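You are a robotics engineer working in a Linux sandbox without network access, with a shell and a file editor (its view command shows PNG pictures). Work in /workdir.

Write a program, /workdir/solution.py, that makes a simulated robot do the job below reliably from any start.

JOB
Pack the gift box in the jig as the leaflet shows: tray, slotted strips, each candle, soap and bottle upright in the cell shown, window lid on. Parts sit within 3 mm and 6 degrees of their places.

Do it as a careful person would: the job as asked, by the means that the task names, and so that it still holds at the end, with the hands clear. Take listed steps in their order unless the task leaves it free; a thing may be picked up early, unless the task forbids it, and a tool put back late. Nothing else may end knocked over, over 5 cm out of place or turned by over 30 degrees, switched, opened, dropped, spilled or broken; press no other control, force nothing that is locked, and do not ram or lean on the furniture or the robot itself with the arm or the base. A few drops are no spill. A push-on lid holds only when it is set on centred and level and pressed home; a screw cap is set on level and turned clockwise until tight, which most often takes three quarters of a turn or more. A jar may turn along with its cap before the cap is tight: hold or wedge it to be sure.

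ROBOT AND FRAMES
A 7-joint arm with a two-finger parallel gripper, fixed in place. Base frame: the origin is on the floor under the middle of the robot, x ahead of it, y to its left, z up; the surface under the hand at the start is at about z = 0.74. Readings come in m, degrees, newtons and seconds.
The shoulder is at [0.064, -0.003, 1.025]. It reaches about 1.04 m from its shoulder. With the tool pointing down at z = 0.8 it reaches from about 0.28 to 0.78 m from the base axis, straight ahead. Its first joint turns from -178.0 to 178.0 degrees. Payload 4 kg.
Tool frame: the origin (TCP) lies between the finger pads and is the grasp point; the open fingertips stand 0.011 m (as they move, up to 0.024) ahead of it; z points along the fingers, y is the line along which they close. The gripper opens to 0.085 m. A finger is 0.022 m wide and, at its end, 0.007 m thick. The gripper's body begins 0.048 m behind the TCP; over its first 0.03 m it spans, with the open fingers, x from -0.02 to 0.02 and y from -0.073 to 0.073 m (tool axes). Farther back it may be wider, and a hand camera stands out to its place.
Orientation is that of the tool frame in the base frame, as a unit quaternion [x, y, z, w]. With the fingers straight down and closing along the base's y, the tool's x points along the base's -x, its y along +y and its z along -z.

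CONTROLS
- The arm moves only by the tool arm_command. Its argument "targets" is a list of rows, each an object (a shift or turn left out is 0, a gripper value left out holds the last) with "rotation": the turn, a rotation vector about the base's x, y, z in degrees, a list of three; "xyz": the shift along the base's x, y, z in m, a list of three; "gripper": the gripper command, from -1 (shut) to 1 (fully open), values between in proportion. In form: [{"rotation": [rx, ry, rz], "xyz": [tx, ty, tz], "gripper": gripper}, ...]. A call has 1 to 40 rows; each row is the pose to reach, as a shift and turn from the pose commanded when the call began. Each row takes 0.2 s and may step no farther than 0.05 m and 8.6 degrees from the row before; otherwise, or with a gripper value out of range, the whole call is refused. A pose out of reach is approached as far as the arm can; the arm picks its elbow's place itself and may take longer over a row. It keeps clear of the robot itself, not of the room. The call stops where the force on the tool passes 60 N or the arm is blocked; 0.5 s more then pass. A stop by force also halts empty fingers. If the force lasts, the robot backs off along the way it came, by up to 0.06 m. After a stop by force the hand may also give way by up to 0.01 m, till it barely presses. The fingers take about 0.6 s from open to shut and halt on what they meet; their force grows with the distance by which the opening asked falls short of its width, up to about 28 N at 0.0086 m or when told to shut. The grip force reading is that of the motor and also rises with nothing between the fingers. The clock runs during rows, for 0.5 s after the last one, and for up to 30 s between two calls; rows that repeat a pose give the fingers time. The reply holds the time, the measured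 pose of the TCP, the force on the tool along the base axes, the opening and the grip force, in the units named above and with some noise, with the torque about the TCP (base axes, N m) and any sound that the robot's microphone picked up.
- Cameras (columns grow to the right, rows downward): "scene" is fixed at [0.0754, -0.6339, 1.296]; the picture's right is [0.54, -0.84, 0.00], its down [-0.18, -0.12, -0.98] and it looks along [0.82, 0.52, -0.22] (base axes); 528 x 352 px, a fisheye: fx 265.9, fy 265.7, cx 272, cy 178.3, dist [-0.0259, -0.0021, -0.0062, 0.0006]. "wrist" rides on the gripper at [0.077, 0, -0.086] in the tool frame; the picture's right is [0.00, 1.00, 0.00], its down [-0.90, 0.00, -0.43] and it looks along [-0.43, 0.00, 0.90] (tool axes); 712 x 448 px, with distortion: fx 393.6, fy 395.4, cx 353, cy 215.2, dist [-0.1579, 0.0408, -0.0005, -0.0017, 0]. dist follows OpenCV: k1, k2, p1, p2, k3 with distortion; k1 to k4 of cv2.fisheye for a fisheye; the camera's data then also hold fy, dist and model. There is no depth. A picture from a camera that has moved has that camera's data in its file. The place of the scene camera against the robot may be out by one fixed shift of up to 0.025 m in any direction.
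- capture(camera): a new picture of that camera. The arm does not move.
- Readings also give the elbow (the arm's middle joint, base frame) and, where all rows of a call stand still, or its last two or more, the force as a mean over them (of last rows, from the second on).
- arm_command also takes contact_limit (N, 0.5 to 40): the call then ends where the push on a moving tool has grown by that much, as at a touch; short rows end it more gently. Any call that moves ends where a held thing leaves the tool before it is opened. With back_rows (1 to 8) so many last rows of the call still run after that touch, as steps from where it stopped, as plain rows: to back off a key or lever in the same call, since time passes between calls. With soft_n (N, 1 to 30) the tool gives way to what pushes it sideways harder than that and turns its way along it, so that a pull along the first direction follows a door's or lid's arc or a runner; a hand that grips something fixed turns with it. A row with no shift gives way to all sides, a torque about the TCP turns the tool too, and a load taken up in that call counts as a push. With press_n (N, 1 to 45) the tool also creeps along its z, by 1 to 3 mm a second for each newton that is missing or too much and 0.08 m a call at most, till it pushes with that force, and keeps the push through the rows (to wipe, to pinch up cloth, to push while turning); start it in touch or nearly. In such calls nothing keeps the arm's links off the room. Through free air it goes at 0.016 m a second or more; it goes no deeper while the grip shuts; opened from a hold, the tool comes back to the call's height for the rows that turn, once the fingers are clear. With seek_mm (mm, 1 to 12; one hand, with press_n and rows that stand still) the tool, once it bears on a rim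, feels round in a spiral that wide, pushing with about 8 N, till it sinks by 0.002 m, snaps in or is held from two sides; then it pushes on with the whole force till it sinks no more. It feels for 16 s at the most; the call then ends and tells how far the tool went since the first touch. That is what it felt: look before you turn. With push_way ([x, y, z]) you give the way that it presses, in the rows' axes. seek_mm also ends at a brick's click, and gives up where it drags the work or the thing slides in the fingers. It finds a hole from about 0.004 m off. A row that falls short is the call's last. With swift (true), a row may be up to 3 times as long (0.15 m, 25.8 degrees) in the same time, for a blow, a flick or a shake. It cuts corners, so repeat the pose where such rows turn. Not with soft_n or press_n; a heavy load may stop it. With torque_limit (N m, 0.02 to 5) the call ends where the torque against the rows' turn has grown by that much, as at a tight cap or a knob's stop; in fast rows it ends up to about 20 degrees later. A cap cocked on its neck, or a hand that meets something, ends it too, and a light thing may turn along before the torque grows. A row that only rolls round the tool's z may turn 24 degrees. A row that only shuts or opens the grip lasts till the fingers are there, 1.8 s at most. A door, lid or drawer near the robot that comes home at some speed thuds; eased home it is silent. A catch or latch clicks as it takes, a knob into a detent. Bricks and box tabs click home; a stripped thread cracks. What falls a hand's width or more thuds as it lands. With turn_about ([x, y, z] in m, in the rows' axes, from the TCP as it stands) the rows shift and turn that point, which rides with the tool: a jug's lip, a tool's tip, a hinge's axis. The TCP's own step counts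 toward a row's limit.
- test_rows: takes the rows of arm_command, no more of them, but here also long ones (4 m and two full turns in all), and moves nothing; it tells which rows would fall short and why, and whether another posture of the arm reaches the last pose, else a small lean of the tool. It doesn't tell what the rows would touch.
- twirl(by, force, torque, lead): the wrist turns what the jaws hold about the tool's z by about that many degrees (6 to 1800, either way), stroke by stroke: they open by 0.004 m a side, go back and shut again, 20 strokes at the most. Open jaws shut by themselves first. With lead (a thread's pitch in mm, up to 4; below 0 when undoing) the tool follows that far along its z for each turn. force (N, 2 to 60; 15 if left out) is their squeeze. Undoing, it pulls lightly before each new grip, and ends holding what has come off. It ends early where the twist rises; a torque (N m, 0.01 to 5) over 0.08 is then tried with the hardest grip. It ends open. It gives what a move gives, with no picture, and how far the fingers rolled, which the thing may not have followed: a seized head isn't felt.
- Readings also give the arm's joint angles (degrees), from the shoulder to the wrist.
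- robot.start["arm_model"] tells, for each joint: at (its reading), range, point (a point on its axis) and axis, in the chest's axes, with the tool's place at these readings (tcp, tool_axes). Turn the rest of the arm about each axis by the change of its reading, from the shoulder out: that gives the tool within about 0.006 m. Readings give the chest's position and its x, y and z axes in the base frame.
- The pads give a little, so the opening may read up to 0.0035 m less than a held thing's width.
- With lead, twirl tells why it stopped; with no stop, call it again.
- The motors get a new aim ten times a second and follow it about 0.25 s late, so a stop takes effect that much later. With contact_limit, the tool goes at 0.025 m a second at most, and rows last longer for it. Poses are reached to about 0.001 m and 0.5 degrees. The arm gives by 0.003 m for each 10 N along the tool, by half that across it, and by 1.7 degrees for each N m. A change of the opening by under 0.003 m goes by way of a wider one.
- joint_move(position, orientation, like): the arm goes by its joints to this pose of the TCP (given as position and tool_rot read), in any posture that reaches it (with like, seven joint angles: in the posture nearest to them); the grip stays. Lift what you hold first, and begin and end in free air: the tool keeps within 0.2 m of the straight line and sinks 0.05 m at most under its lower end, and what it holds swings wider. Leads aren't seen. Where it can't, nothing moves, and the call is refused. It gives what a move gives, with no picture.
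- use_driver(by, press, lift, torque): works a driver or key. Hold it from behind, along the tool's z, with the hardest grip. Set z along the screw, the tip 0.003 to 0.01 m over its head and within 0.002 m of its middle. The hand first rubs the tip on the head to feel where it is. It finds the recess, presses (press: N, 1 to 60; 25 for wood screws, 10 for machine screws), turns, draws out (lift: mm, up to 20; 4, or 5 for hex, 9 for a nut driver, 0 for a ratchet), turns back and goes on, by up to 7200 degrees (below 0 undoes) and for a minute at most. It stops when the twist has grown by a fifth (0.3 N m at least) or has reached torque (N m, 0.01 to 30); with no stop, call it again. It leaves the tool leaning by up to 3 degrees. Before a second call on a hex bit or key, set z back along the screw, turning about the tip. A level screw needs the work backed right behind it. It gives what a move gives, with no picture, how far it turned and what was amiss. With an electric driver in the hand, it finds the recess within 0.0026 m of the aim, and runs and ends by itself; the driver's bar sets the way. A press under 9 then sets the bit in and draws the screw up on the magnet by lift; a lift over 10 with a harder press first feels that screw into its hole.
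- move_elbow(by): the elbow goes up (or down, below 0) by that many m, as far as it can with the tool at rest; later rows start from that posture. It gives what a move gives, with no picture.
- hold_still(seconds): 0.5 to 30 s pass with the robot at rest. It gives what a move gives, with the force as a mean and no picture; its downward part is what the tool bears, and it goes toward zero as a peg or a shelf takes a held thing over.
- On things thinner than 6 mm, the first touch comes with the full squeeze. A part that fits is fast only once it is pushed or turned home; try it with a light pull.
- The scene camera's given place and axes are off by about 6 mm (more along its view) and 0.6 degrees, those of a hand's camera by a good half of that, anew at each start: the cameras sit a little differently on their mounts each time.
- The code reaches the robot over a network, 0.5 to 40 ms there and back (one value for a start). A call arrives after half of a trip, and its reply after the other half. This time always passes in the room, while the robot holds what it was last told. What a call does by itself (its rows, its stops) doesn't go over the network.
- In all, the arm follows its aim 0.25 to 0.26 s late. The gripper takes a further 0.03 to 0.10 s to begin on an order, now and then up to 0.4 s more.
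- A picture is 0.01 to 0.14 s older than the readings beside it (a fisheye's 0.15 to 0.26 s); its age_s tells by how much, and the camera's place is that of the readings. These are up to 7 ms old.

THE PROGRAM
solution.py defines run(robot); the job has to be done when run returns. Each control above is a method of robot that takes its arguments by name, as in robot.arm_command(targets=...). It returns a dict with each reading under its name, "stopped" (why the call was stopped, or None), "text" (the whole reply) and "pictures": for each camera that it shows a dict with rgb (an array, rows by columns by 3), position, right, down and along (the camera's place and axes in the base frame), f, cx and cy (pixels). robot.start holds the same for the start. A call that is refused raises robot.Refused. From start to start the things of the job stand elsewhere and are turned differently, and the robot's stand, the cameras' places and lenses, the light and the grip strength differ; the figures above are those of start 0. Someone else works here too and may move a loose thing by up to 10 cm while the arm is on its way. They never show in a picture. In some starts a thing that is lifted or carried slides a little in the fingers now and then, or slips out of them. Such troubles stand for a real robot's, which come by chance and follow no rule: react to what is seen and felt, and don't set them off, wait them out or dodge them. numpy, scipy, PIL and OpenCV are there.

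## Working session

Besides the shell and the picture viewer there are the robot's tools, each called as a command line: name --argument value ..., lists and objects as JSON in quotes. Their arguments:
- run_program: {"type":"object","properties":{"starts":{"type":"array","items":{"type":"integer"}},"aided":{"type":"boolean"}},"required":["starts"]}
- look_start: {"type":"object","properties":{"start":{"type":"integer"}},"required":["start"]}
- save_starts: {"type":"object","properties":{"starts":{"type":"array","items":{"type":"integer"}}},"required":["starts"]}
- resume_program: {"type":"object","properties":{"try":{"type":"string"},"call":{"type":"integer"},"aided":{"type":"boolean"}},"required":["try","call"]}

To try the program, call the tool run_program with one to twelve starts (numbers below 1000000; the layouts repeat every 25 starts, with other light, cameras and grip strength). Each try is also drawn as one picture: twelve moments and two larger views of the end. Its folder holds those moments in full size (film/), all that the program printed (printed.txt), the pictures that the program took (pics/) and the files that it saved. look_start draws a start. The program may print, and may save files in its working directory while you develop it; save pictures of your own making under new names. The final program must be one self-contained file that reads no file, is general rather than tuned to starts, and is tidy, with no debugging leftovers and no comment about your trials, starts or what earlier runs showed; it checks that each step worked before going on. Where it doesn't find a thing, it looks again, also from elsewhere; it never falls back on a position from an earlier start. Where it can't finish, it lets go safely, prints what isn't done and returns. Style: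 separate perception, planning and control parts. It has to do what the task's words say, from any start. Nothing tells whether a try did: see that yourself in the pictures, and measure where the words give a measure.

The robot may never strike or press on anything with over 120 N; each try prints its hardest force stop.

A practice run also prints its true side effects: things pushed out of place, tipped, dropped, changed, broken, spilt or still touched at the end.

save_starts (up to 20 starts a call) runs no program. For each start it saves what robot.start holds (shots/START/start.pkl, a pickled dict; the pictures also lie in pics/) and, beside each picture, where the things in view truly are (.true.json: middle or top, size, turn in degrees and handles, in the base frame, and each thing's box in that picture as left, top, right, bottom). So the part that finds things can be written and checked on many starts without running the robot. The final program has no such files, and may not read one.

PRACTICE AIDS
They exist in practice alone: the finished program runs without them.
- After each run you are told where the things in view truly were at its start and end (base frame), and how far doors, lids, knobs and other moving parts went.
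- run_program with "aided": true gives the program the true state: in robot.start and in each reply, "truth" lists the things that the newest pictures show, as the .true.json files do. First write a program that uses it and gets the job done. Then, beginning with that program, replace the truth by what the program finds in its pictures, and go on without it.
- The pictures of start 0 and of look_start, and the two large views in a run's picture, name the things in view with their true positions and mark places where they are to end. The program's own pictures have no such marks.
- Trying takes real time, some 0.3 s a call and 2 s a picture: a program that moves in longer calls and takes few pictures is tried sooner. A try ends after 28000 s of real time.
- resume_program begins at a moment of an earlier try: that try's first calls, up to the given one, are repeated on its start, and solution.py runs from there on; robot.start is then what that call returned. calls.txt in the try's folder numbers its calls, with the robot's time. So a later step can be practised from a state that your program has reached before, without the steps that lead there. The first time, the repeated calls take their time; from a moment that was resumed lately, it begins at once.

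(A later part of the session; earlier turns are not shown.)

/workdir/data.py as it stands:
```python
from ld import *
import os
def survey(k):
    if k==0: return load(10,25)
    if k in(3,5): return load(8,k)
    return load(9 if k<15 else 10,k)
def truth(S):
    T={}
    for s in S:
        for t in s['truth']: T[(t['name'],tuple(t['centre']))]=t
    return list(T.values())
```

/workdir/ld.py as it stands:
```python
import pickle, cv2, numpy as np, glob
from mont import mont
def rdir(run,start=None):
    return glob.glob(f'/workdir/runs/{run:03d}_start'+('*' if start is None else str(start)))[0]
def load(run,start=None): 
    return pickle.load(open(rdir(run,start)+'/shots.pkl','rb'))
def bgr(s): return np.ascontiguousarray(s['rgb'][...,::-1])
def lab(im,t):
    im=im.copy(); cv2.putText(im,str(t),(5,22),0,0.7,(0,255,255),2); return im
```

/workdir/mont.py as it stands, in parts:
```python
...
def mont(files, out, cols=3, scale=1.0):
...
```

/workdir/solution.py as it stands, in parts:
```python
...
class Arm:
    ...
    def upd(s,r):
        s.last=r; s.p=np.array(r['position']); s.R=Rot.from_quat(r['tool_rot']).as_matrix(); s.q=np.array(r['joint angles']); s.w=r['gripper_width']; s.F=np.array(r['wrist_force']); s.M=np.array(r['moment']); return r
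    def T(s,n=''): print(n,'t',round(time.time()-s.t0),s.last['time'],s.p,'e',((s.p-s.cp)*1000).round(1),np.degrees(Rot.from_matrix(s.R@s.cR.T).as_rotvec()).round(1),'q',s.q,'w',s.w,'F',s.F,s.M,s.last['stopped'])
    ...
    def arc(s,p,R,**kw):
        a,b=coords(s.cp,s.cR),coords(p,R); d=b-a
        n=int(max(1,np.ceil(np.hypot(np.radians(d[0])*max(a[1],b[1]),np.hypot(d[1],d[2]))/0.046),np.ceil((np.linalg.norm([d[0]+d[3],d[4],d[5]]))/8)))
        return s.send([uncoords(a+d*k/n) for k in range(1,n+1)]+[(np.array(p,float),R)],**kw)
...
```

View /workdir/v/a.png

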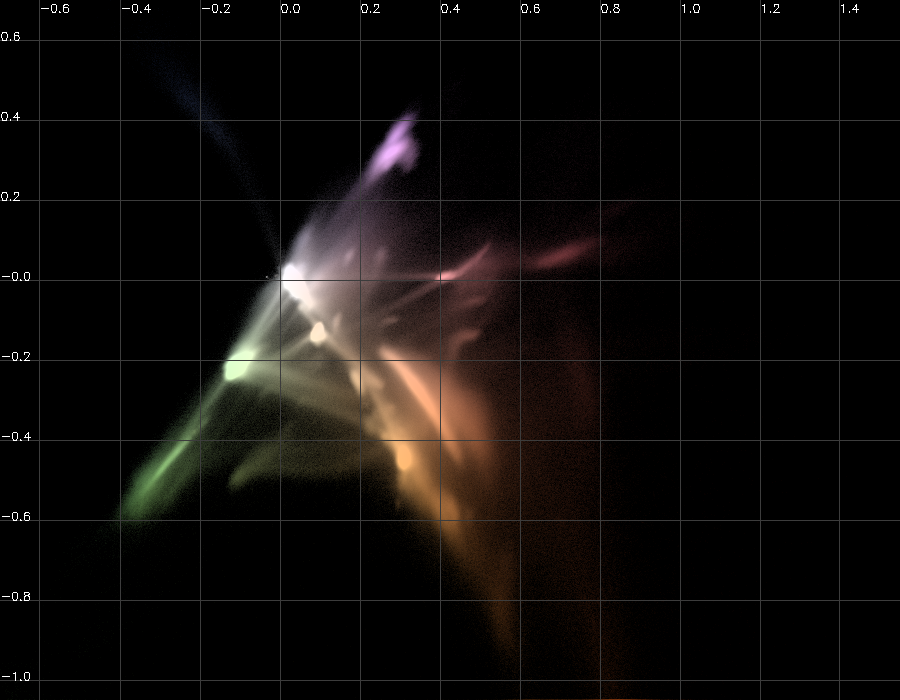

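View /workdir/v/b.png

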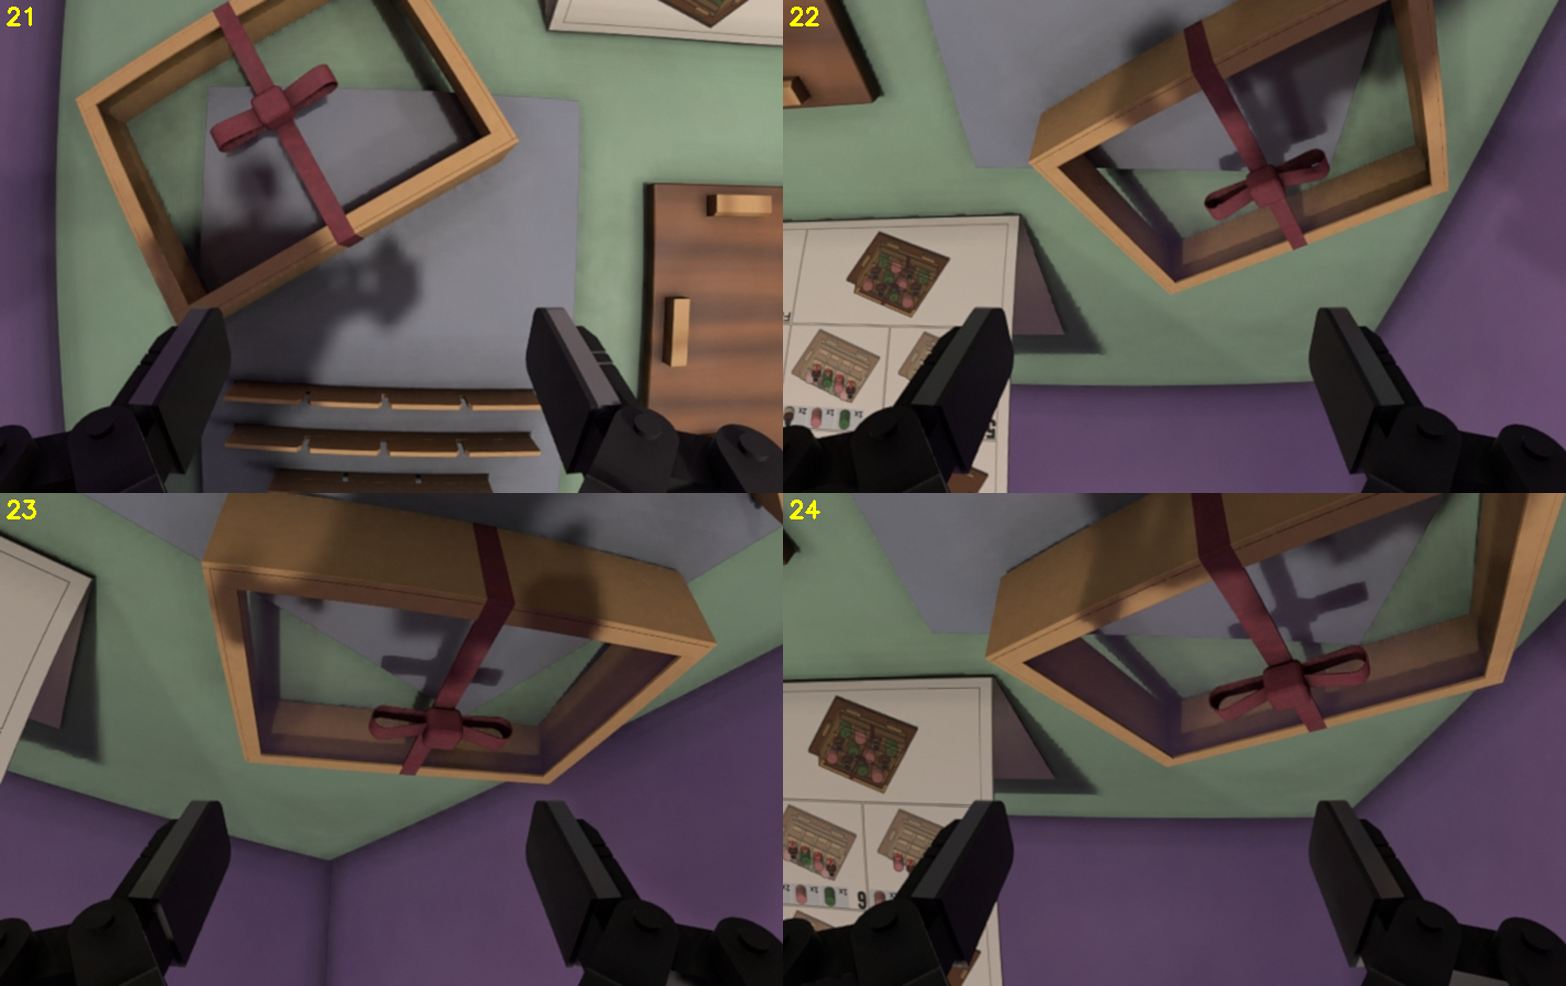

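```bash
mkdir -p /workdir/src && cd /workdir && cat > src/00_head.py <<'E'
"""Pack a gift box: tray into the jig, slotted strips, twelve goods as the leaflet shows, lid on.

The file has four parts:
  perception  finds the things in the wrist camera's pictures and reads the leaflet,
  planning    chooses grasps and viewpoints that the arm reaches without touching anything,
  control     moves the arm and the gripper,
  the job     strings these together, checks every step and repeats what did not work.
Lengths are in metres, angles in degrees, and a pose is a 4 x 4 matrix in the base frame.
"""
from collections import namedtuple
from dataclasses import dataclass
from itertools import product

import cv2
import numpy as np
from scipy.optimize import linear_sum_assignment
from scipy.spatial.transform import Rotation

MM = 0.001
X, Y, Z = np.eye(3)

# Every part has its origin in the middle of its underside and its x along its length;
# the jig has it on top of its board. Pairs are half a length and half a width.
TABLE_HEIGHT = 0.74
MAT_THICKNESS = 6 * MM
PAD_THICKNESS = 12 * MM
JIG_HALF, JIG_THICKNESS = np.array([139.5, 109.5]) * MM, 12 * MM
BLOCK_OUTER, BLOCK_HEIGHT = np.array([130.3, 100.7]) * MM, 12.7 * MM
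BLOCK_HALF_LENGTH, BLOCK_SPREAD = 25 * MM, 70 * MM
TRAY_HALF, TRAY_STEP = np.array([113.5, 84.0]) * MM, 20 * MM
RIM_OUTER, RIM_INNER = np.array([110.0, 80.5]) * MM, np.array([104.5, 78.0]) * MM
TRAY_HEIGHT, TRAY_FLOOR = 40 * MM, 2.5 * MM
STRIP_LENGTH = {"long": 214 * MM, "short": 155 * MM}
STRIP_THICKNESS, STRIP_HEIGHT = 3 * MM, 36 * MM
STRIP_PITCH, STRIP_FOOT = 33 * MM, 4 * MM
CELL = 53 * MM
GOOD_RADIUS = 19 * MM
GOOD_HEIGHT = {"candle": 52 * MM, "soap": 54 * MM, "bottle": 60 * MM}
CAP_RADIUS, CAP_HEIGHT, BOTTLE_SHOULDER = 10 * MM, 12 * MM, 40 * MM
LID_HALF, LID_HEIGHT, LID_FRAME = np.array([113.5, 84.0]) * MM, 50 * MM, 14 * MM
KNOT_HALF, KNOT_HEIGHT = 9 * MM, 16 * MM


class Trouble(Exception):
    """A step did not work."""


# ======================================================================================
# Geometry
# ======================================================================================

def turn(vector):
    """Rotation matrix of a rotation vector in degrees."""
    return cv2.Rodrigues(np.radians(np.asarray(vector, float)))[0]


def turn_vector(matrix):
    return Rotation.from_matrix(matrix).as_rotvec(degrees=True)


def frame(position=(0, 0, 0), axes=np.eye(3)):
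    pose = np.eye(4)
    pose[:3, :3], pose[:3, 3] = axes, position
    return pose


def flat(position, yaw=0.0):
    return frame(position, turn(Z * yaw))


def place(pose, points):
    """Points given in a pose's own frame, in the outer frame."""
    return np.asarray(points, float) @ pose[:3, :3].T + pose[:3, 3]


def local(pose, points):
    """Points given in the outer frame, in a pose's own frame."""
    return (np.asarray(points, float) - pose[:3, 3]) @ pose[:3, :3]


def inverse(pose):
    return frame(local(pose, (0, 0, 0)), pose[:3, :3].T)


def shifted(pose, shift):
    return frame(pose[:3, 3] + shift, pose[:3, :3])


def swung(pose, point, vector):
    """A pose turned by a rotation vector about a point of the outer frame."""
    return frame(point, turn(vector)) @ shifted(pose, -np.asarray(point))


def norm(vectors):
    return np.linalg.norm(vectors, axis=-1)


def unit(vectors):
    return vectors / np.maximum(norm(vectors), 1e-12)[..., None]


def wrap(angle, period=360):
    return (angle + period / 2) % period - period / 2


def bearing(vector):
    return np.degrees(np.arctan2(vector[1], vector[0]))


def angle_between(a, b):
    return np.degrees(np.arccos(np.clip(unit(a) @ unit(b), -1, 1)))


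def tilt(pose):
    return angle_between(pose[:3, 2], Z)


def pointing(position, axis, side=X):
    """A pose with its z along `axis` and its x as near to `side` as may be."""
    z = unit(np.asarray(axis, float))
    y = unit(np.cross(z, side if abs(z @ side) < 0.99 else Z))
    return frame(position, np.column_stack([np.cross(y, z), y, z]))


def apart(a, b):
    """Distance and angle between two poses."""
    return norm(a[:3, 3] - b[:3, 3]), norm(turn_vector(a[:3, :3].T @ b[:3, :3]))


def blend(a, b, share):
    swing = turn_vector(b[:3, :3] @ a[:3, :3].T)
    return frame(a[:3, 3] + share * (b[:3, 3] - a[:3, 3]), turn(share * swing) @ a[:3, :3])


def fingertip(opening):
    """How far the fingertips stand ahead of the TCP; they move on an arc."""
    return np.sqrt(0.0575 ** 2 - (opening / 2 - 0.0057) ** 2) - 0.033


E
cat > src/10_picture.py <<'E'
# ======================================================================================
# Perception: pictures
# ======================================================================================

# A colour is a stretch in the plane (log red/green, log blue/green), which shade hardly
# changes, with a tolerance. The bench top serves as the white balance.
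BENCH_CHROMA = np.array([-0.11, -0.22])
COLOURS = {
    "bench": [((-0.11, -0.22), (-0.12, -0.23), 0.06)],
    "grey": [((0.02, 0.02), (0.05, -0.03), 0.06)],
    "paper": [((0.09, -0.12), (0.10, -0.14), 0.05)],
    "jig": [((0.28, -0.20), (0.52, -0.45), 0.07)],
    "kraft": [((0.27, -0.38), (0.58, -0.90), 0.12)],
    "brown": [((0.28, -0.26), (0.55, -0.85), 0.15), ((0.28, -0.20), (0.52, -0.45), 0.09)],
    "ribbon": [((0.66, 0.05), (0.90, 0.14), 0.11)],
    "candle": [((-0.27, -0.44), (-0.50, -0.75), 0.12)],
    "soap": [((0.38, 0.00), (0.52, 0.06), 0.13)],
    "amber": [((0.78, -0.20), (0.95, -1.40), 0.19)],
}


class Camera:
    """What is learnt about the wrist camera: how it sits on its mount, and its colour cast."""

    def __init__(self):
        self.mount = np.zeros(6)
        self.cast = None

    def balance(self, chroma):
        centre = BENCH_CHROMA
        for radius in (0.09, 0.06, 0.04):
            near = chroma[norm(chroma - centre) < radius]
            if len(near) < 200:
                return np.zeros(2)
            centre = np.median(near, axis=0)
        self.cast = centre - BENCH_CHROMA
        return self.cast


class Picture:
    """A picture of the wrist camera, with the hand's pose and opening at that moment."""

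    def __init__(self, data, camera, tool, opening):
        self.camera, self.tool = camera, tool
        self.rgb = np.asarray(data["rgb"], np.float32)
        u, _, v = np.linalg.svd(np.column_stack([data["right"], data["down"], data["along"]]))
        self.nominal = frame(data["position"], u @ v)
        self.focal = np.array([data["f"], data.get("fy", data["f"])])
        self.centre = np.array([data["cx"], data["cy"]])
        self.distortion = np.array(data.get("dist", np.zeros(5)), float)
        logs = np.log(cv2.GaussianBlur(self.rgb, (0, 0), 0.8) + 2)
        chroma = logs[..., [0, 2]] - logs[..., [1]]
        cast = camera.balance(chroma[::4, ::4]) if camera.cast is None else camera.cast
        self.chroma = (chroma - cast).astype(np.float32)
        self.free = self._free_of_fingers(opening)
        self._colours = {}

    def pose(self, mount=None):
        mount = self.camera.mount if mount is None else mount
        return self.nominal @ frame(mount[:3], turn(mount[3:]))

    @property
    def eye(self):
        return self.pose()[:3, 3]

    def project(self, points, mount=None):
        seen = local(self.pose(mount), points)
        ideal = seen[..., :2] / np.maximum(seen[..., 2:], 1e-3)
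        x, y = ideal[..., 0], ideal[..., 1]
        r2 = np.minimum(x * x + y * y, 3)
        k1, k2, p1, p2, k3 = self.distortion
        skew = np.stack([2 * p1 * x * y + p2 * (r2 + 2 * x * x), p1 * (r2 + 2 * y * y) + 2 * p2 * x * y], -1)
        bent = ideal * (1 + r2 * (k1 + r2 * (k2 + r2 * k3)))[..., None] + skew * (r2 < 3)[..., None]
        return bent * self.focal + self.centre

    def rays(self, pixels):
        bent = (np.asarray(pixels, float).reshape(-1, 1, 2) - self.centre) / self.focal
        ideal = cv2.undistortPoints(bent, np.eye(3), self.distortion).reshape(-1, 2)
        return unit(np.column_stack([ideal, np.ones(len(ideal))]) @ self.pose()[:3, :3].T)

    def colour(self, name):
        """For each pixel, from 0 to 1, how well it matches a named colour."""
        if name not in self._colours:
            self._colours[name] = colour_match(self.chroma, name)
        return self._colours[name]

    def read(self, image, pixels):
        """Values of an image of this picture's size between its pixels."""
        grid = np.clip(pixels, -9, 9999).astype(np.float32).reshape(-1, pixels.shape[-2], 2)
        values = cv2.remap(image, grid, None, cv2.INTER_LINEAR, borderValue=0)
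        return values.reshape(pixels.shape[:-1] + image.shape[2:])

    def shows(self, pixels):
        return self.read(self.free, pixels) > 0.99

    def sample(self, name, points):
        """Colour match where points appear; NaN where they are out of sight."""
        pixels = self.project(points)
        return np.where(self.shows(pixels), self.read(self.colour(name), pixels), np.nan)

    def _free_of_fingers(self, opening):
        free = np.zeros(self.rgb.shape[:2], np.uint8)
        free[3:-3, 3:-3] = 1
        for side, piece in product((-1, 1), finger_pieces(opening, margin=1.5 * MM)):
            pixels = self.project(place(self.tool, piece * (1, side, 1)))
            cv2.fillConvexPoly(free, cv2.convexHull(np.clip(pixels, -3000, 3000).astype(np.int32)), 0)
        return free.astype(np.float32)


def colour_match(chroma, name):
    match = 0
    for start, end, tolerance in COLOURS[name]:
        run = np.subtract(end, start).astype(np.float32)
        a, b = chroma[..., 0] - np.float32(start[0]), chroma[..., 1] - np.float32(start[1])
        share = np.clip((a * run[0] + b * run[1]) / (run @ run), 0, 1)
        miss = ((a - share * run[0]) ** 2 + (b - share * run[1]) ** 2) / np.float32(tolerance ** 2)
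        match = np.maximum(match, 1 / (1 + miss ** 3))
    return match


def finger_pieces(opening, margin=0.0):
    """Corners of the convex pieces of the finger on the tool's +y side."""
    face, tip = opening / 2, fingertip(opening)

    def section(back, half_width, inner, outer):
        return [(x, y, tip - back) for x in (-half_width - margin, half_width + margin) for y in (inner, outer + margin)]

    end = section(-margin, 0.011, face - margin / 3, face + 0.007)
    root = section(0.037, 0.011, face - margin / 3, face + 0.014)
    joint = section(0.039, 0.019, face + 0.001, face + 0.018)
    knuckle = section(0.047, 0.019, face + 0.001, face + 0.031)
    palm = section(tip + 0.064, 0.019, 0.010, 0.066 + face / 6)
    return [np.array(a + b) for a, b in ((end, root), (joint, knuckle), (knuckle, palm))]


# ======================================================================================
# Perception: fitting the edges of a known shape to pictures
# ======================================================================================

# Points on edges, in a part's frame, with the edges' direction and the way out of the face
# that they bound. `look` is that face's colour, "bright" (brighter than what lies beyond)
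# or "any".
Edges = namedtuple("Edges", "points along outward look")
Fit = namedtuple("Fit", "pose support count spread")


def line(start, end, outward, look, spacing=6 * MM):
    start, end = np.asarray(start, float), np.asarray(end, float)
    count = max(2, int(norm(end - start) / spacing))
    points = start + np.outer((np.arange(count) + 0.5) / count, end - start)
    return Edges(points, np.tile(unit(end - start), (count, 1)), np.tile(outward, (count, 1)).astype(float), look)


def rectangle(half, height, look, inward=False, spacing=6 * MM):
    edges = []
    for out, run in ((X, Y), (-X, Y), (Y, X), (-Y, X)):
        middle, reach = out * (*half, 0) + Z * height, run * (*half, 0) * 0.96
        edges.append(line(middle - reach, middle + reach, -out if inward else out, look, spacing))
    return edges


def some(edges, keep):
    return Edges(edges.points[keep], edges.along[keep], edges.outward[keep], edges.look)


def box(half, bottom, top):
    return np.array([(-half[0], -half[1], bottom), (half[0], half[1], top)])


def crosses(corners, eye, points, beyond=False):
    """Whether the sight lines to points pass through a box before them, or also beyond them."""
    run = points - eye
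    run = np.where(np.abs(run) < 1e-9, 1e-9, run)
    ends = (corners[:, None] - eye) / run
    enter, leave = ends.min(axis=0).max(axis=1), ends.max(axis=0).min(axis=1)
    return (enter < leave) & (leave > 0) & (beyond | (enter < 1))


def silhouette(boxes, eye, look, spacing=6 * MM):
    """The outline of a body made of boxes, as seen from `eye`."""
    edges = []
    for index, corners in enumerate(boxes):
        for axis, i, j in product(range(3), (0, 1), (0, 1)):
            a, b = (axis + 1) % 3, (axis + 2) % 3
            out_a, out_b = np.eye(3)[a] * (2 * i - 1), np.eye(3)[b] * (2 * j - 1)
            ends = corners.copy()
            ends[:, a], ends[:, b] = corners[i, a], corners[j, b]
            if ((eye - ends[0]) @ out_a > 0) == ((eye - ends[0]) @ out_b > 0):
                continue
            edge = line(ends[0], ends[1], out_a + out_b, look, spacing)
            for other in boxes[:index] + boxes[index + 1:]:
                edge = some(edge, ~crosses(other, eye, edge.points, beyond=True))
            edges.append(edge)
    return edges


def match_edges(picture, pose, edges, reach):
    """Search across projected edges for those in the picture.

    Returns the part's points in sight, the pixels found, their normals and which were found.
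    """
    results = []
    for look in sorted({edge.look for edge in edges}):
        own, along, outward = (np.concatenate([edge[k] for edge in edges if edge.look == look]) for k in range(3))
        if not len(own):
            continue
        points = place(pose, own)
        pixels = picture.project(points)
        tangent = unit(picture.project(place(pose, own + along * 1e-4)) - pixels)
        normal = tangent[:, ::-1] * (1, -1)
        normal *= np.sign(np.sum((picture.project(place(pose, own + outward * 1e-4)) - pixels) * normal, axis=1))[:, None]
        shown = picture.shows(pixels[:, None] + normal[:, None] * [[-2], [2]]).all(axis=1)
        if not shown.any():
            continue
        own, points, pixels, tangent, normal = (a[shown] for a in (own, points, pixels, tangent, normal))
        span = np.maximum(reach * picture.focal[0] / norm(points - picture.eye), 1.5)
        steps = np.arange(-np.ceil(span.max()) - 3, np.ceil(span.max()) + 3.1, 0.5)
        across = pixels[:, None] + normal[:, None] * steps[:, None]

        def profile(image):
            return sum(picture.read(image, across + k * tangent[:, None]) for k in (-1.5, -0.5, 0.5, 1.5)) / 4

        colours = profile(picture.rgb)
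        fall = colours[:, 3:-5] + colours[:, 2:-6] - colours[:, 5:-3] - colours[:, 6:-2]
        slope = np.maximum(fall.mean(axis=2), 0) if look == "bright" else norm(fall) / np.sqrt(3)
        offsets = steps[4:-4]
        score = np.sqrt(slope) * (slope > 3) * picture.shows(across[:, 4:-4])
        if look in COLOURS:
            match = profile(picture.colour(look))
            score = score * np.maximum(match[:, :-8] - match[:, 8:] - 0.2, 0)
        score = score * np.maximum(1 - 0.5 * (offsets / span[:, None]) ** 2, 0) * (np.abs(offsets) <= span[:, None])
        before, at, after = slope[:, :-2], slope[:, 1:-1], slope[:, 2:]
        score = score[:, 1:-1] * ((at >= before) & (at > after))
        best = np.arange(len(own)), score.argmax(axis=1)
        fraction = 0.5 * (before - after)[best] / np.minimum((before - 2 * at + after)[best], -1e-6)
        offset = offsets[1:-1][best[1]] + 0.5 * np.clip(fraction, -1, 1)
        results.append((own, pixels + normal * offset[:, None], normal, score[best] > 0))
    return [np.concatenate(column) for column in zip(*results)]


def nudged(pose, change):
    return pose @ frame(change[:3], turn(change[3:6]))


def fit_edges(guess, outline, pictures, reach, slack, calibrate=False):
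    """Move a part from a guessed pose until its edges lie on those in the pictures.

    `outline(eye)` gives the edges that an eye in the part's frame sees, `reach` is how far off
    they may be, and `slack` how far the part may shift along and turn about its own axes.
    With `calibrate`, the camera's seat on its mount is fitted along with the part.
    """
    camera = pictures[0].camera
    slack = np.concatenate([slack, [4 * MM] * 3 + [0.6] * 3 if calibrate else []])
    state = np.concatenate([np.zeros(6), camera.mount if calibrate else []]) / slack
    reaches = [reach * 0.6 ** k for k in range(12) if reach * 0.6 ** k > 1.2 * MM] + [1.2 * MM, 1.0 * MM]
    support, count, covariance = 0.0, 0, np.eye(len(state))
    for reach in reaches:
        pose = nudged(guess, state * slack)
        matches = [(p, match_edges(p, pose, outline(local(pose, p.eye)), reach)) for p in pictures]
        matches = [(p, found) for p, found in matches if found]
        if not matches:
            return Fit(pose, 0.0, 0, slack[:6])

        def misses(values):
            values = values * slack
            moved, mount = nudged(guess, values), values[6:] if calibrate else None
            return np.concatenate([np.sum((p.project(place(moved, own), mount) - pixels) * normal, axis=1)[found]
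                                   for p, (own, pixels, normal, found) in matches])

        scale = max(0.4, 0.25 * reach * pictures[0].focal[0] / norm(pose[:3, 3] - pictures[0].eye))
        miss = misses(state)
        jacobian = np.column_stack([(misses(state + 1e-3 * step) - miss) / 1e-3 for step in np.eye(len(state))])
        change = np.zeros(len(state))
        for _ in range(6):
            weight = 1 / (1 + ((miss + jacobian @ change) / scale) ** 2) / (2.5 * scale) ** 2
            covariance = np.linalg.inv(jacobian.T @ (jacobian * weight[:, None]) + np.eye(len(state)))
            change = -covariance @ (jacobian.T @ (weight * miss) + state)
        state = state + change
        if calibrate:
            camera.mount = (state * slack)[6:]
        count = int(np.sum(np.abs(misses(state)) < 1.0))
        support = count / sum(len(found[0]) for _, found in matches)
    return Fit(nudged(guess, state * slack), support, count, (np.sqrt(np.diag(covariance)) * slack)[:6])


def slack(x, y, z, roll, pitch, yaw):
    """How far a part may be off, given in millimetres and degrees."""
    return np.array([x * MM, y * MM, z * MM, roll, pitch, yaw])


# ======================================================================================
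# Perception: searching the bench for a shape
# ======================================================================================

def ground_grid(centre, half, height, step):
    x, y = np.meshgrid(np.arange(-half, half, step), np.arange(-half, half, step))
    return np.stack([x + centre[0], y + centre[1], np.full_like(x, height)], axis=-1)


def evidence(pictures, colour, points, strict=True):
    """From -1 to 1, whether points show a colour (in all pictures if `strict`); 0 if unseen."""
    stack = np.array([picture.sample(colour, points) for picture in pictures])
    seen = np.isfinite(stack)
    value = np.where(seen, stack, 1).min(axis=0) if strict else np.nansum(stack, axis=0) / np.maximum(seen.sum(axis=0), 1)
    return np.where(seen.any(axis=0), 2 * value - 1, 0).astype(np.float32)


def search(layers, grid, radius, yaws, keep=1):
    """The best level poses of a pattern, each with its score of at most 1.

    A layer is a map of evidence on `grid` with a function that tells where, in the part's
    frame, the evidence should be there (1) and where it should not (-1).
    """
    step = grid[0, 1, 0] - grid[0, 0, 0]
    ticks = np.arange(-int(radius / step), int(radius / step) + 1) * step
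    window = np.stack(np.meshgrid(ticks, ticks, [0.0]), axis=-1)[:, :, 0]
    scores = []
    for yaw in yaws:
        own, total, parts = local(flat((0, 0, 0), yaw), window), 0, 0
        for values, pattern in layers:
            wanted = pattern(own[..., 0], own[..., 1])
            signs = [sign for sign in (1, -1) if np.any(wanted == sign)]
            kernel = sum(sign * (wanted == sign) / np.sum(wanted == sign) for sign in signs)
            total = total + cv2.filter2D(values, -1, kernel.astype(np.float32), borderType=cv2.BORDER_CONSTANT)
            parts += len(signs)
        scores.append(total / parts)
    best, which = np.max(scores, axis=0), np.argmax(scores, axis=0)
    found = []
    for _ in range(keep):
        at = np.unravel_index(best.argmax(), best.shape)
        found.append((float(best[at]), flat(grid[at], yaws[which[at]])))
        best[norm(grid - grid[at]) < radius] = -1
    return found


def outside(x, y, half):
    """How far points lie outside a rectangle (inside: below 0)."""
    return np.maximum(np.abs(x) - half[0], np.abs(y) - half[1])


def slab(half, depth, rim):
    """Pattern of a rectangle: filled to `depth` from its edge, with a clear `rim` around it."""
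    def pattern(x, y):
        distance = outside(x, y, half)
        return ((distance < 0) & (distance > -depth)).astype(int) - ((distance > 0) & (distance < rim))
    return pattern


E
cat > src/20_things.py <<'E'
# ======================================================================================
# Perception: the jig, the tray, the strips and the lid
# ======================================================================================

def jig_outline(eye):
    edges = [edge for edge in rectangle(JIG_HALF, 0, "brown") if (eye - edge.points[0]) @ edge.outward[0] < 0]
    blocks = [(s * BLOCK_OUTER[0] * X, s * X, Y) for s in (-1, 1)]
    blocks += [(s * BLOCK_OUTER[1] * Y + t * BLOCK_SPREAD * X, s * Y, X) for s, t in product((-1, 1), (-1, 1))]
    for middle, out, run in blocks:
        top = middle + BLOCK_HEIGHT * Z
        edges.append(line(top - run * BLOCK_HALF_LENGTH * 0.9, top + run * BLOCK_HALF_LENGTH * 0.9, out, "bright"))
        for side in (-run, run):
            corner = top + side * BLOCK_HALF_LENGTH
            edges.append(line(corner - out * 0.002, corner - out * 0.011, side, "bright", 3 * MM))
    return edges


def find_jig(pictures):
    """The jig, with its x to the robot's right and its y away from the robot, or None."""
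    grid = ground_grid((0.45, 0.2), 0.65, TABLE_HEIGHT + JIG_THICKNESS, 6 * MM)
    layers = [(evidence(pictures, "jig", grid), slab(JIG_HALF, 0.2, 0)),
              (evidence(pictures, "brown", grid), slab(JIG_HALF, 0.02, 0.02))]
    (score, pose), = search(layers, grid, 0.21, np.arange(0, 180, 3))
    if score < 0.4:
        return None
    if pose[:2, 1] @ pose[:2, 3] < 0:
        pose = pose @ flat((0, 0, 0), 180)
    fit = fit_edges(pose, lambda eye: rectangle(JIG_HALF, 0, "brown"), pictures, 12 * MM, slack(10, 10, 3, 0.5, 0.5, 3))
    return fit.pose if fit.support > 0.4 else None


def calibrate_on_jig(jig, pictures):
    """Fit the jig and the camera's mount together to pictures taken from several sides."""
    level = flat((*jig[:2, 3], TABLE_HEIGHT + JIG_THICKNESS), bearing(jig[:3, 0]))
    loose = slack(10, 10, 5, 0.02, 0.02, 2)
    rough = fit_edges(level, lambda eye: rectangle(JIG_HALF, 0, "brown"), pictures, 14 * MM, loose, calibrate=True)
    return fit_edges(rough.pose, jig_outline, pictures, 2 * MM, loose, calibrate=True)


E
cat > build.py <<'E'
import glob,sys
def core(): return ''.join(open(f).read() for f in sorted(glob.glob('/workdir/src/[0-9]*.py'))).rstrip()+'\n'
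if __name__=='__main__':
    s=core(); open('/workdir/core.py','w').write(s)
    if len(sys.argv)>1:
        open('/workdir/solution.py','w').write(s+''.join('\n\n'+open(f).read() for f in sys.argv[1:] if f!='final'))
E
cat > dv.py <<'E'
import build,os,pickle,time
open('/workdir/core.py','w').write(build.core())
from core import *
import core
from data import *
np.set_printoptions(precision=4,suppress=True,linewidth=170)
def pics(S,cam=None):
    cam=cam or Camera(); out=[]
    for s in S:
        p=Picture(s,cam,frame(s['tp'],s['tR']),s['w']); p.tag=s['tag']; out.append(p)
    return out
def show(p,items=(),sc=1,mask=False,gain=1.3):
    im=cv2.resize(np.clip(p.rgb[...,::-1]*gain,0,255).astype(np.uint8),None,fx=sc,fy=sc,interpolation=cv2.INTER_CUBIC)
    if mask:
        cs,_=cv2.findContours(cv2.resize(p.free.astype(np.uint8),None,fx=sc,fy=sc,interpolation=0),cv2.RETR_LIST,cv2.CHAIN_APPROX_SIMPLE); cv2.drawContours(im,cs,-1,(255,255,0))
    for pose,outline in items:
        for e in outline(local(pose,p.eye)):
            if not len(e.points): continue
            for u,v in p.project(place(pose,e.points)):
                if 0<=u<712 and 0<=v<448: cv2.circle(im,(int(((u+.5)*sc-.5)*16),int(((v+.5)*sc-.5)*16)),14,(0,255,255) if e.look=='bright' else (255,255,0),-1,cv2.LINE_AA,4)
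    return im
def crop(im,p,X,r,sc=1):
    u,v=(p.project(np.array(X))*sc).astype(int); r=int(r*sc)
    return cv2.getRectSubPix(im,(2*r,2*r),(float(u),float(v)))
def scene(k):
    P=pics(survey(k)); f=f'/workdir/v/cal{k}.pkl'
    if os.path.exists(f): P[0].camera.mount,jig=pickle.load(open(f,'rb'))
    else:
        jig=calibrate_on_jig(find_jig(P[:1]),[p for p in P if p.tag in('first','jig')]).pose; pickle.dump((P[0].camera.mount,jig),open(f,'wb'))
    return P,jig
def ps(T): return f'{T[:3,3].round(4)} yaw {bearing(T[:3,0]):.2f} tilt {tilt(T):.2f}'
E
cat > t.py <<'E'
from dv import *
for k in range(25):
    t=time.time(); P=pics(survey(k)); j=find_jig(P[:1])
    if j is None: print(k,'none'); continue
    f=calibrate_on_jig(j,[p for p in P if p.tag in('first','jig')]); m=P[0].camera.mount.copy()
    f2=calibrate_on_jig(j,P); m2=P[0].camera.mount
    print(k,ps(f.pose),round(f.support,2),(m[:3]*1e3).round(1),m[3:].round(2),'| all',((f2.pose-f.pose)[:3,3]*1e3).round(1),((m2-m)[:3]*1e3).round(1),round(time.time()-t,1))
S=load(6,2); Q=pics([S[i] for i in (9,11,13)]+[S[0]])
mont([show(p,mask=True,gain=2) for p in Q],'v/a.png',2)
E
python3 t.py
```

```text
0 [0.5769 0.1378 0.7535] yaw -90.02 tilt 0.01 1.0 [-4.7  3.  -2. ] [-0.27  0.01  0.08] | all [-0.1  0.   0.4] [ 0.3  0.1 -0.6] 0.8
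1 [0.5775 0.1884 0.754 ] yaw -89.86 tilt 0.01 0.99 [-2.3 -0.7  2.2] [ 0.11 -0.08 -0.14] | all [ 0.1 -0.  -0.1] [-0.5  1.1  0. ] 0.7
2 [0.6774 0.1873 0.756 ] yaw -89.65 tilt 0.01 0.99 [-0.  -1.2  2.7] [-0.12 -0.11 -0.17] | all [ 0.1 -0.1 -0.9] [-0.3  0.9  0.7] 0.7
3 [0.3115 0.4361 0.7544] yaw -44.97 tilt 0.00 1.0 [1.5 2.6 6.8] [-0.32 -0.19  0.26] | all [ 0.1  0.  -1. ] [-0.1 -0.4  0.8] 0.6
4 [0.3465 0.4705 0.7513] yaw -44.79 tilt 0.00 1.0 [-0.5 -1.4  6.6] [ 0.   -0.33 -0.19] | all [0.  0.  5.2] [-0.8  1.4 -5.3] 0.7
5 [0.3831 0.5056 0.7516] yaw -44.94 tilt 0.01 1.0 [ 3.  -1.7 -7.1] [-0.12  0.2   0.08] | all [-0.1  0.1  1.2] [-0.2  0.3 -1.2] 0.7
6 [0.31   0.4359 0.7527] yaw -45.00 tilt 0.00 0.99 [ 3.4 -0.6  5.2] [-0.4  -0.03 -0.15] | all [-0.1 -0.   0.7] [-0.4 -0.1 -0.9] 0.6
7 [0.5787 0.2374 0.7538] yaw -90.08 tilt 0.01 0.99 [ 4.7 -0.4 -0.8] [-0.14  0.14 -0.17] | all [-0.1 -0.   0.2] [ 0.4 -0.3 -0.4] 0.7
8 [0.3116 0.5055 0.7533] yaw -44.99 tilt 0.00 0.99 [-0.1  3.1  3.1] [ 0.04  0.32 -0.23] | all [-0.  -0.1  1. ] [ 0.2  1.2 -0.9] 0.7
9 [0.3475 0.471  0.7538] yaw -44.97 tilt 0.01 0.99 [ 2.4 -2.1  3.3] [ 0.31 -0.04 -0.25] | all [-0.  -0.  -0.3] [-0.1  0.2  0.3] 0.7
10 [0.3821 0.4367 0.7519] yaw -44.88 tilt 0.00 1.0 [1.7 2.7 1.6] [ 0.13  0.1  -0.18] | all [-0.1  0.   2.6] [-0.8  0.6 -2.8] 0.6
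11 [0.5788 0.2373 0.7534] yaw -90.04 tilt 0.01 1.0 [-2.5 -4.9  4. ] [ 0.16  0.   -0.2 ] | all [-0.  -0.   0.6] [ 0.3  0.4 -0.7] 0.7
12 [0.3816 0.5773 0.7522] yaw -44.92 tilt 0.00 0.99 [1.1 1.1 3.8] [-0.17 -0.01 -0.06] | all [0. 0. 1.] [-0.1  0.4 -0.9] 0.6
13 [0.3825 0.5064 0.7519] yaw -44.94 tilt 0.00 1.0 [ 0.5 -0.3 -5.1] [-0.17 -0.19 -0.27] | all [-0.1 -0.   1.7] [-0.3  0.7 -1.7] 0.6
14 [0.6281 0.1887 0.7575] yaw -89.82 tilt 0.00 0.99 [ 2.8  5.8 -4.8] [-0.1   0.06 -0.47] | all [ 0.1 -0.1 -2.6] [-0.5 -0.5  2.3] 0.6
15 [0.6276 0.2376 0.7545] yaw -89.88 tilt 0.01 0.99 [ 2.5 -2.1  0.5] [-0.06  0.27 -0.35] | all [-0.   0.   0.3] [-0.1  0.7 -0.4] 0.6
16 [0.346  0.4006 0.753 ] yaw -44.96 tilt 0.01 1.0 [-0.6  2.4 -3.6] [-0.26 -0.07 -0.28] | all [-0.1 -0.   0.8] [-0.5  0.1 -1. ] 0.6
17 [0.3116 0.5073 0.7497] yaw -44.75 tilt 0.00 0.99 [ 3.3 -1.4  5.7] [-0.4   0.43 -0.35] | all [-0.  -0.   5.3] [-0.9  1.4 -5.4] 0.6
18 [0.5775 0.1378 0.7548] yaw -89.87 tilt 0.01 0.99 [ 2.1 -0.7  2. ] [ 0.1  -0.27 -0.37] | all [ 0.  -0.  -0.8] [-0.   0.2  0.7] 0.7
19 [0.3823 0.5066 0.7517] yaw -44.90 tilt 0.00 1.0 [ 1.5 -0.7  5.6] [ 0.   -0.25 -0.22] | all [-0.1 -0.   2. ] [-0.1  1.3 -1.9] 0.6
20 [0.5774 0.1376 0.7525] yaw -90.02 tilt 0.00 1.0 [-0.7  0.4  1.3] [0.08 0.1  0.3 ] | all [-0.1 -0.   1.3] [ 0.8  0.9 -1.3] 0.6
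21 [0.3467 0.401  0.7561] yaw -45.01 tilt 0.00 1.0 [-3.5  1.4  2. ] [0.21 0.32 0.3 ] | all [ 0.  -0.1 -0.8] [-0.1 -0.8  0.5] 0.7
22 [0.5779 0.2879 0.7546] yaw -89.81 tilt 0.00 1.0 [-0.2 -3.9  9.4] [ 0.02  0.33 -0.13] | all [ 0.1  0.1 -0.9] [-0.4  0.1  0.6] 0.7
23 [0.5282 0.2373 0.7552] yaw -89.97 tilt 0.01 0.99 [-0.2  2.7  5.9] [ 0.15 -0.43 -0.33] | all [-0.1 -0.   0.4] [ 0.7 -0.1 -0.6] 0.7
24 [0.3813 0.5066 0.7519] yaw -44.89 tilt 0.00 1.0 [-1.2 -0.3  0.3] [0.24 0.26 0.14] | all [-0.1 -0.   2. ] [-0.5  0.2 -2.1] 0.7
```

View /workdir/v/a.png

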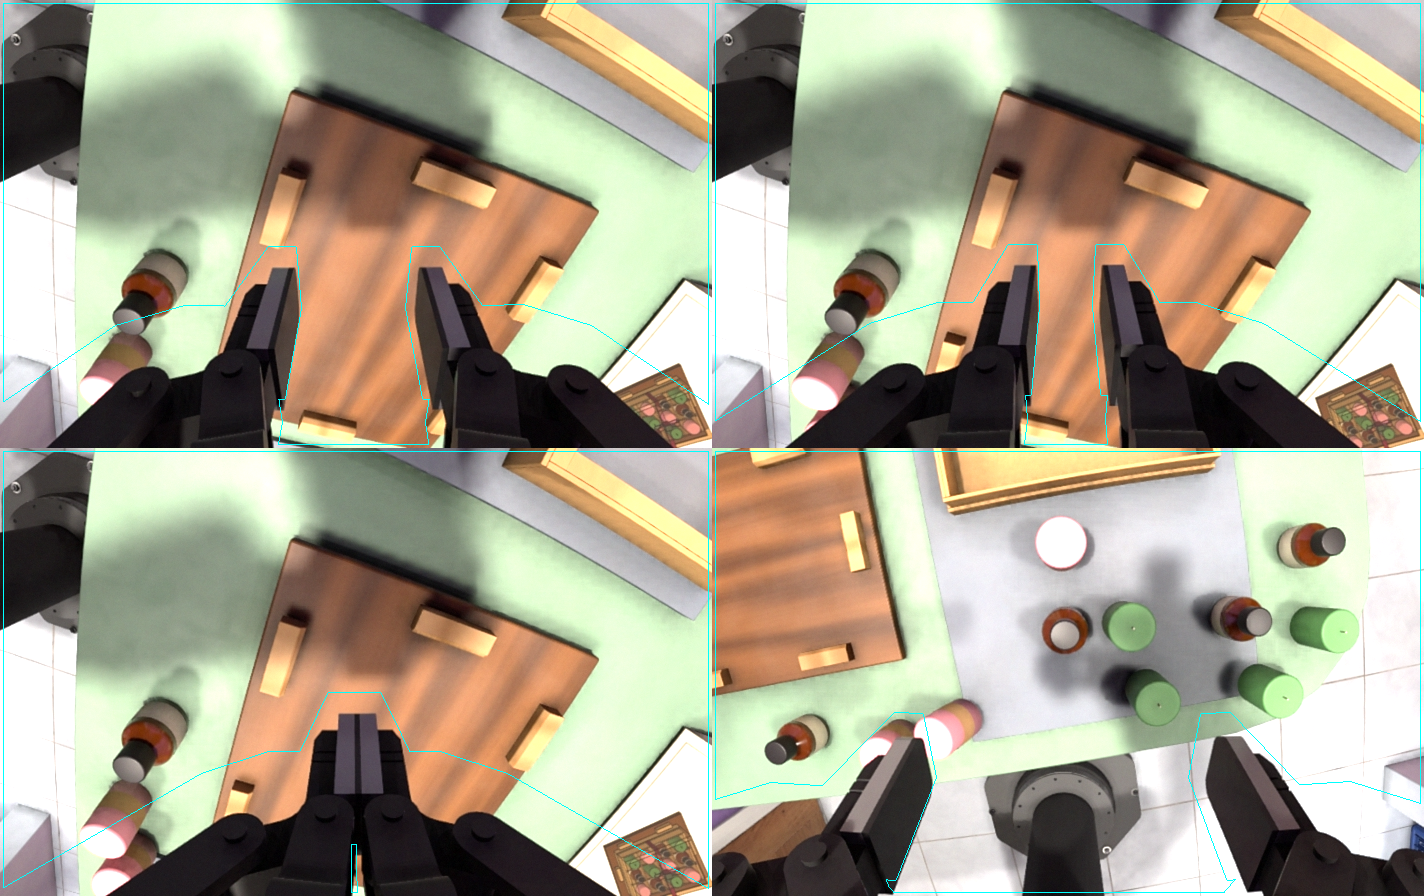

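```bash
cd /workdir && cat > t.py <<'E'
from dv import *
N=np.zeros((11,11)); g=np.zeros(11); info=[]
def deform(own,d):
    o=own.copy(); b=own[:,2]>0.005; ax=np.abs(own[:,0]); ay=np.abs(own[:,1]); sx=np.sign(own[:,0]); sy=np.sign(own[:,1])
    o[:,2]+=d[0]+b*d[1]
    o[:,0]+=sx*(~b*d[2]+(b&(ax>0.11))*d[4]+(b&(ax<0.11))*(d[6]+np.sign(ax-0.07)*d[7]))
    o[:,1]+=sy*(~b*d[3]+(b&(ax<0.11))*d[5]+(b&(ax>0.11))*d[7])
    return o
for k in range(25):
    P=pics(survey(k)); j=find_jig(P[:1]); f=calibrate_on_jig(j,P); m=P[0].camera.mount.copy()
    pose=flat((*f.pose[:2,3],0.752),bearing(f.pose[:3,0]))
    M=[(p,match_edges(p,f.pose,jig_outline(local(f.pose,p.eye)),0.001)) for p in P]; M=[(p,x) for p,x in M if x]
    def res(v):
        T=nudged(pose,[v[6],v[7],0,0,0,v[8]]); d=v[9:]; out=[]
        for p,(own,px,n,ok) in M:
            q=p.project(place(T,deform(own,d)),m+v[:6]); c=q-p.centre
            q=q+c*(d[8]+d[9]*(c**2).sum(1,keepdims=True)/390**2)
            out.append((((q-px)*n).sum(1)+d[10]*100*(own[:,2]>0.005))[ok])
        return np.concatenate(out)
    v0=np.zeros(20); v0[9]=f.pose[2,3]-0.752; r=res(v0)
    J=np.column_stack([(res(v0+1e-6*e)-r)/1e-6 for e in np.eye(20)]); w=1/(1+(r/0.3)**2)/0.7**2; r=r-J@v0
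    A=J.T@(J*w[:,None]); b=J.T@(w*r); pr=1/np.array([.003]*3+[.3]*3)**2
    A[:6,:6]+=np.diag(pr); b[:6]+=pr*m
    Ai=np.linalg.inv(A[:9,:9]); N+=A[9:,9:]-A[9:,:9]@Ai@A[:9,9:]; g+=b[9:]-A[9:,:9]@Ai@b[:9]; info.append((A,b,m,np.median(np.abs(res(v0)))))
for free in ([0,1,2,3,4,5,6,7],[0,1,2,3,4,5,6,7,8,9]):
    d=np.zeros(11); C=np.linalg.inv(N[np.ix_(free,free)]); d[free]=-C@g[free]
    print('dz dh L W ox oy px bl f k',(d*1000).round(2),(np.sqrt(np.diag(C))*1000).round(2))
    ms=np.array([m-(np.linalg.solve(A[:9,:9],b[:9]+A[:9,9:]@d))[:6] for A,b,m,_ in info]); print(ms.mean(0)*[1e3,1e3,1e3,1,1,1],ms.std(0)*[1e3,1e3,1e3,1,1,1])
print([round(i[3],2) for i in info])
for A,b,m,_ in info[:12]:
    i=list(range(9))+[17,18]; x=-np.linalg.solve(A[np.ix_(i,i)],b[i]+A[i,9:17]@d[:8]); print((x[-2:]*1000).round(1),end=' ')
print([ (s['f'],s['cx']) for s in [survey(k)[0] for k in range(4)]], survey(0)[1]['right'],survey(0)[1]['position'],survey(0)[1]['age_s'])
E
python3 t.py
```

```text
dz dh L W ox oy px bl f k [ 0.61  0.53  0.56  0.47  0.07  0.11 -0.02 -0.09  0.    0.    0.  ] [0.08 0.06 0.03 0.02 0.02 0.01 0.02 0.02]
[ 0.2506  0.533   1.4196  0.0088  0.0473 -0.0398] [2.2619 2.2011 4.2286 0.2039 0.2325 0.1864]
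dz dh L W ox oy px bl f k [ 0.47  0.55  0.57  0.48  0.08  0.12 -0.02 -0.09  1.33 -0.08  0.  ] [0.09 0.06 0.03 0.02 0.02 0.02 0.02 0.02 0.37 0.2 ]
[ 0.3239  0.4344  0.9904 -0.0027  0.0363 -0.0381] [2.2639 2.1964 4.2353 0.2047 0.2323 0.1862]
[np.float64(0.22), np.float64(0.18), np.float64(0.2), np.float64(0.16), np.float64(0.24), np.float64(0.16), np.float64(0.19), np.float64(0.21), np.float64(0.18), np.float64(0.17), np.float64(0.17), np.float64(0.2), np.float64(0.17), np.float64(0.17), np.float64(0.21), np.float64(0.19), np.float64(0.21), np.float64(0.24), np.float64(0.19), np.float64(0.2), np.float64(0.2), np.float64(0.18), np.float64(0.2), np.float64(0.2), np.float64(0.17)]
[ 1.6 -0.9] [-0.   0.2] [ 2.9 -1.7] [-2.   0.9] [10.6 -3. ] [-1.3  1.3] [0.3 0.2] [1.5 0.7] [ 2.2 -1. ] [0.4 0.2] [ 2.9 -0.1] [ 3.2 -0.2] [(393.6, 353.0), (393.6, 353.0), (393.6, 353.0), (393.6, 353.0)] [ 0.2586 -0.966  -0.0022] [0.6266 0.4577 1.1702] 0.122
```

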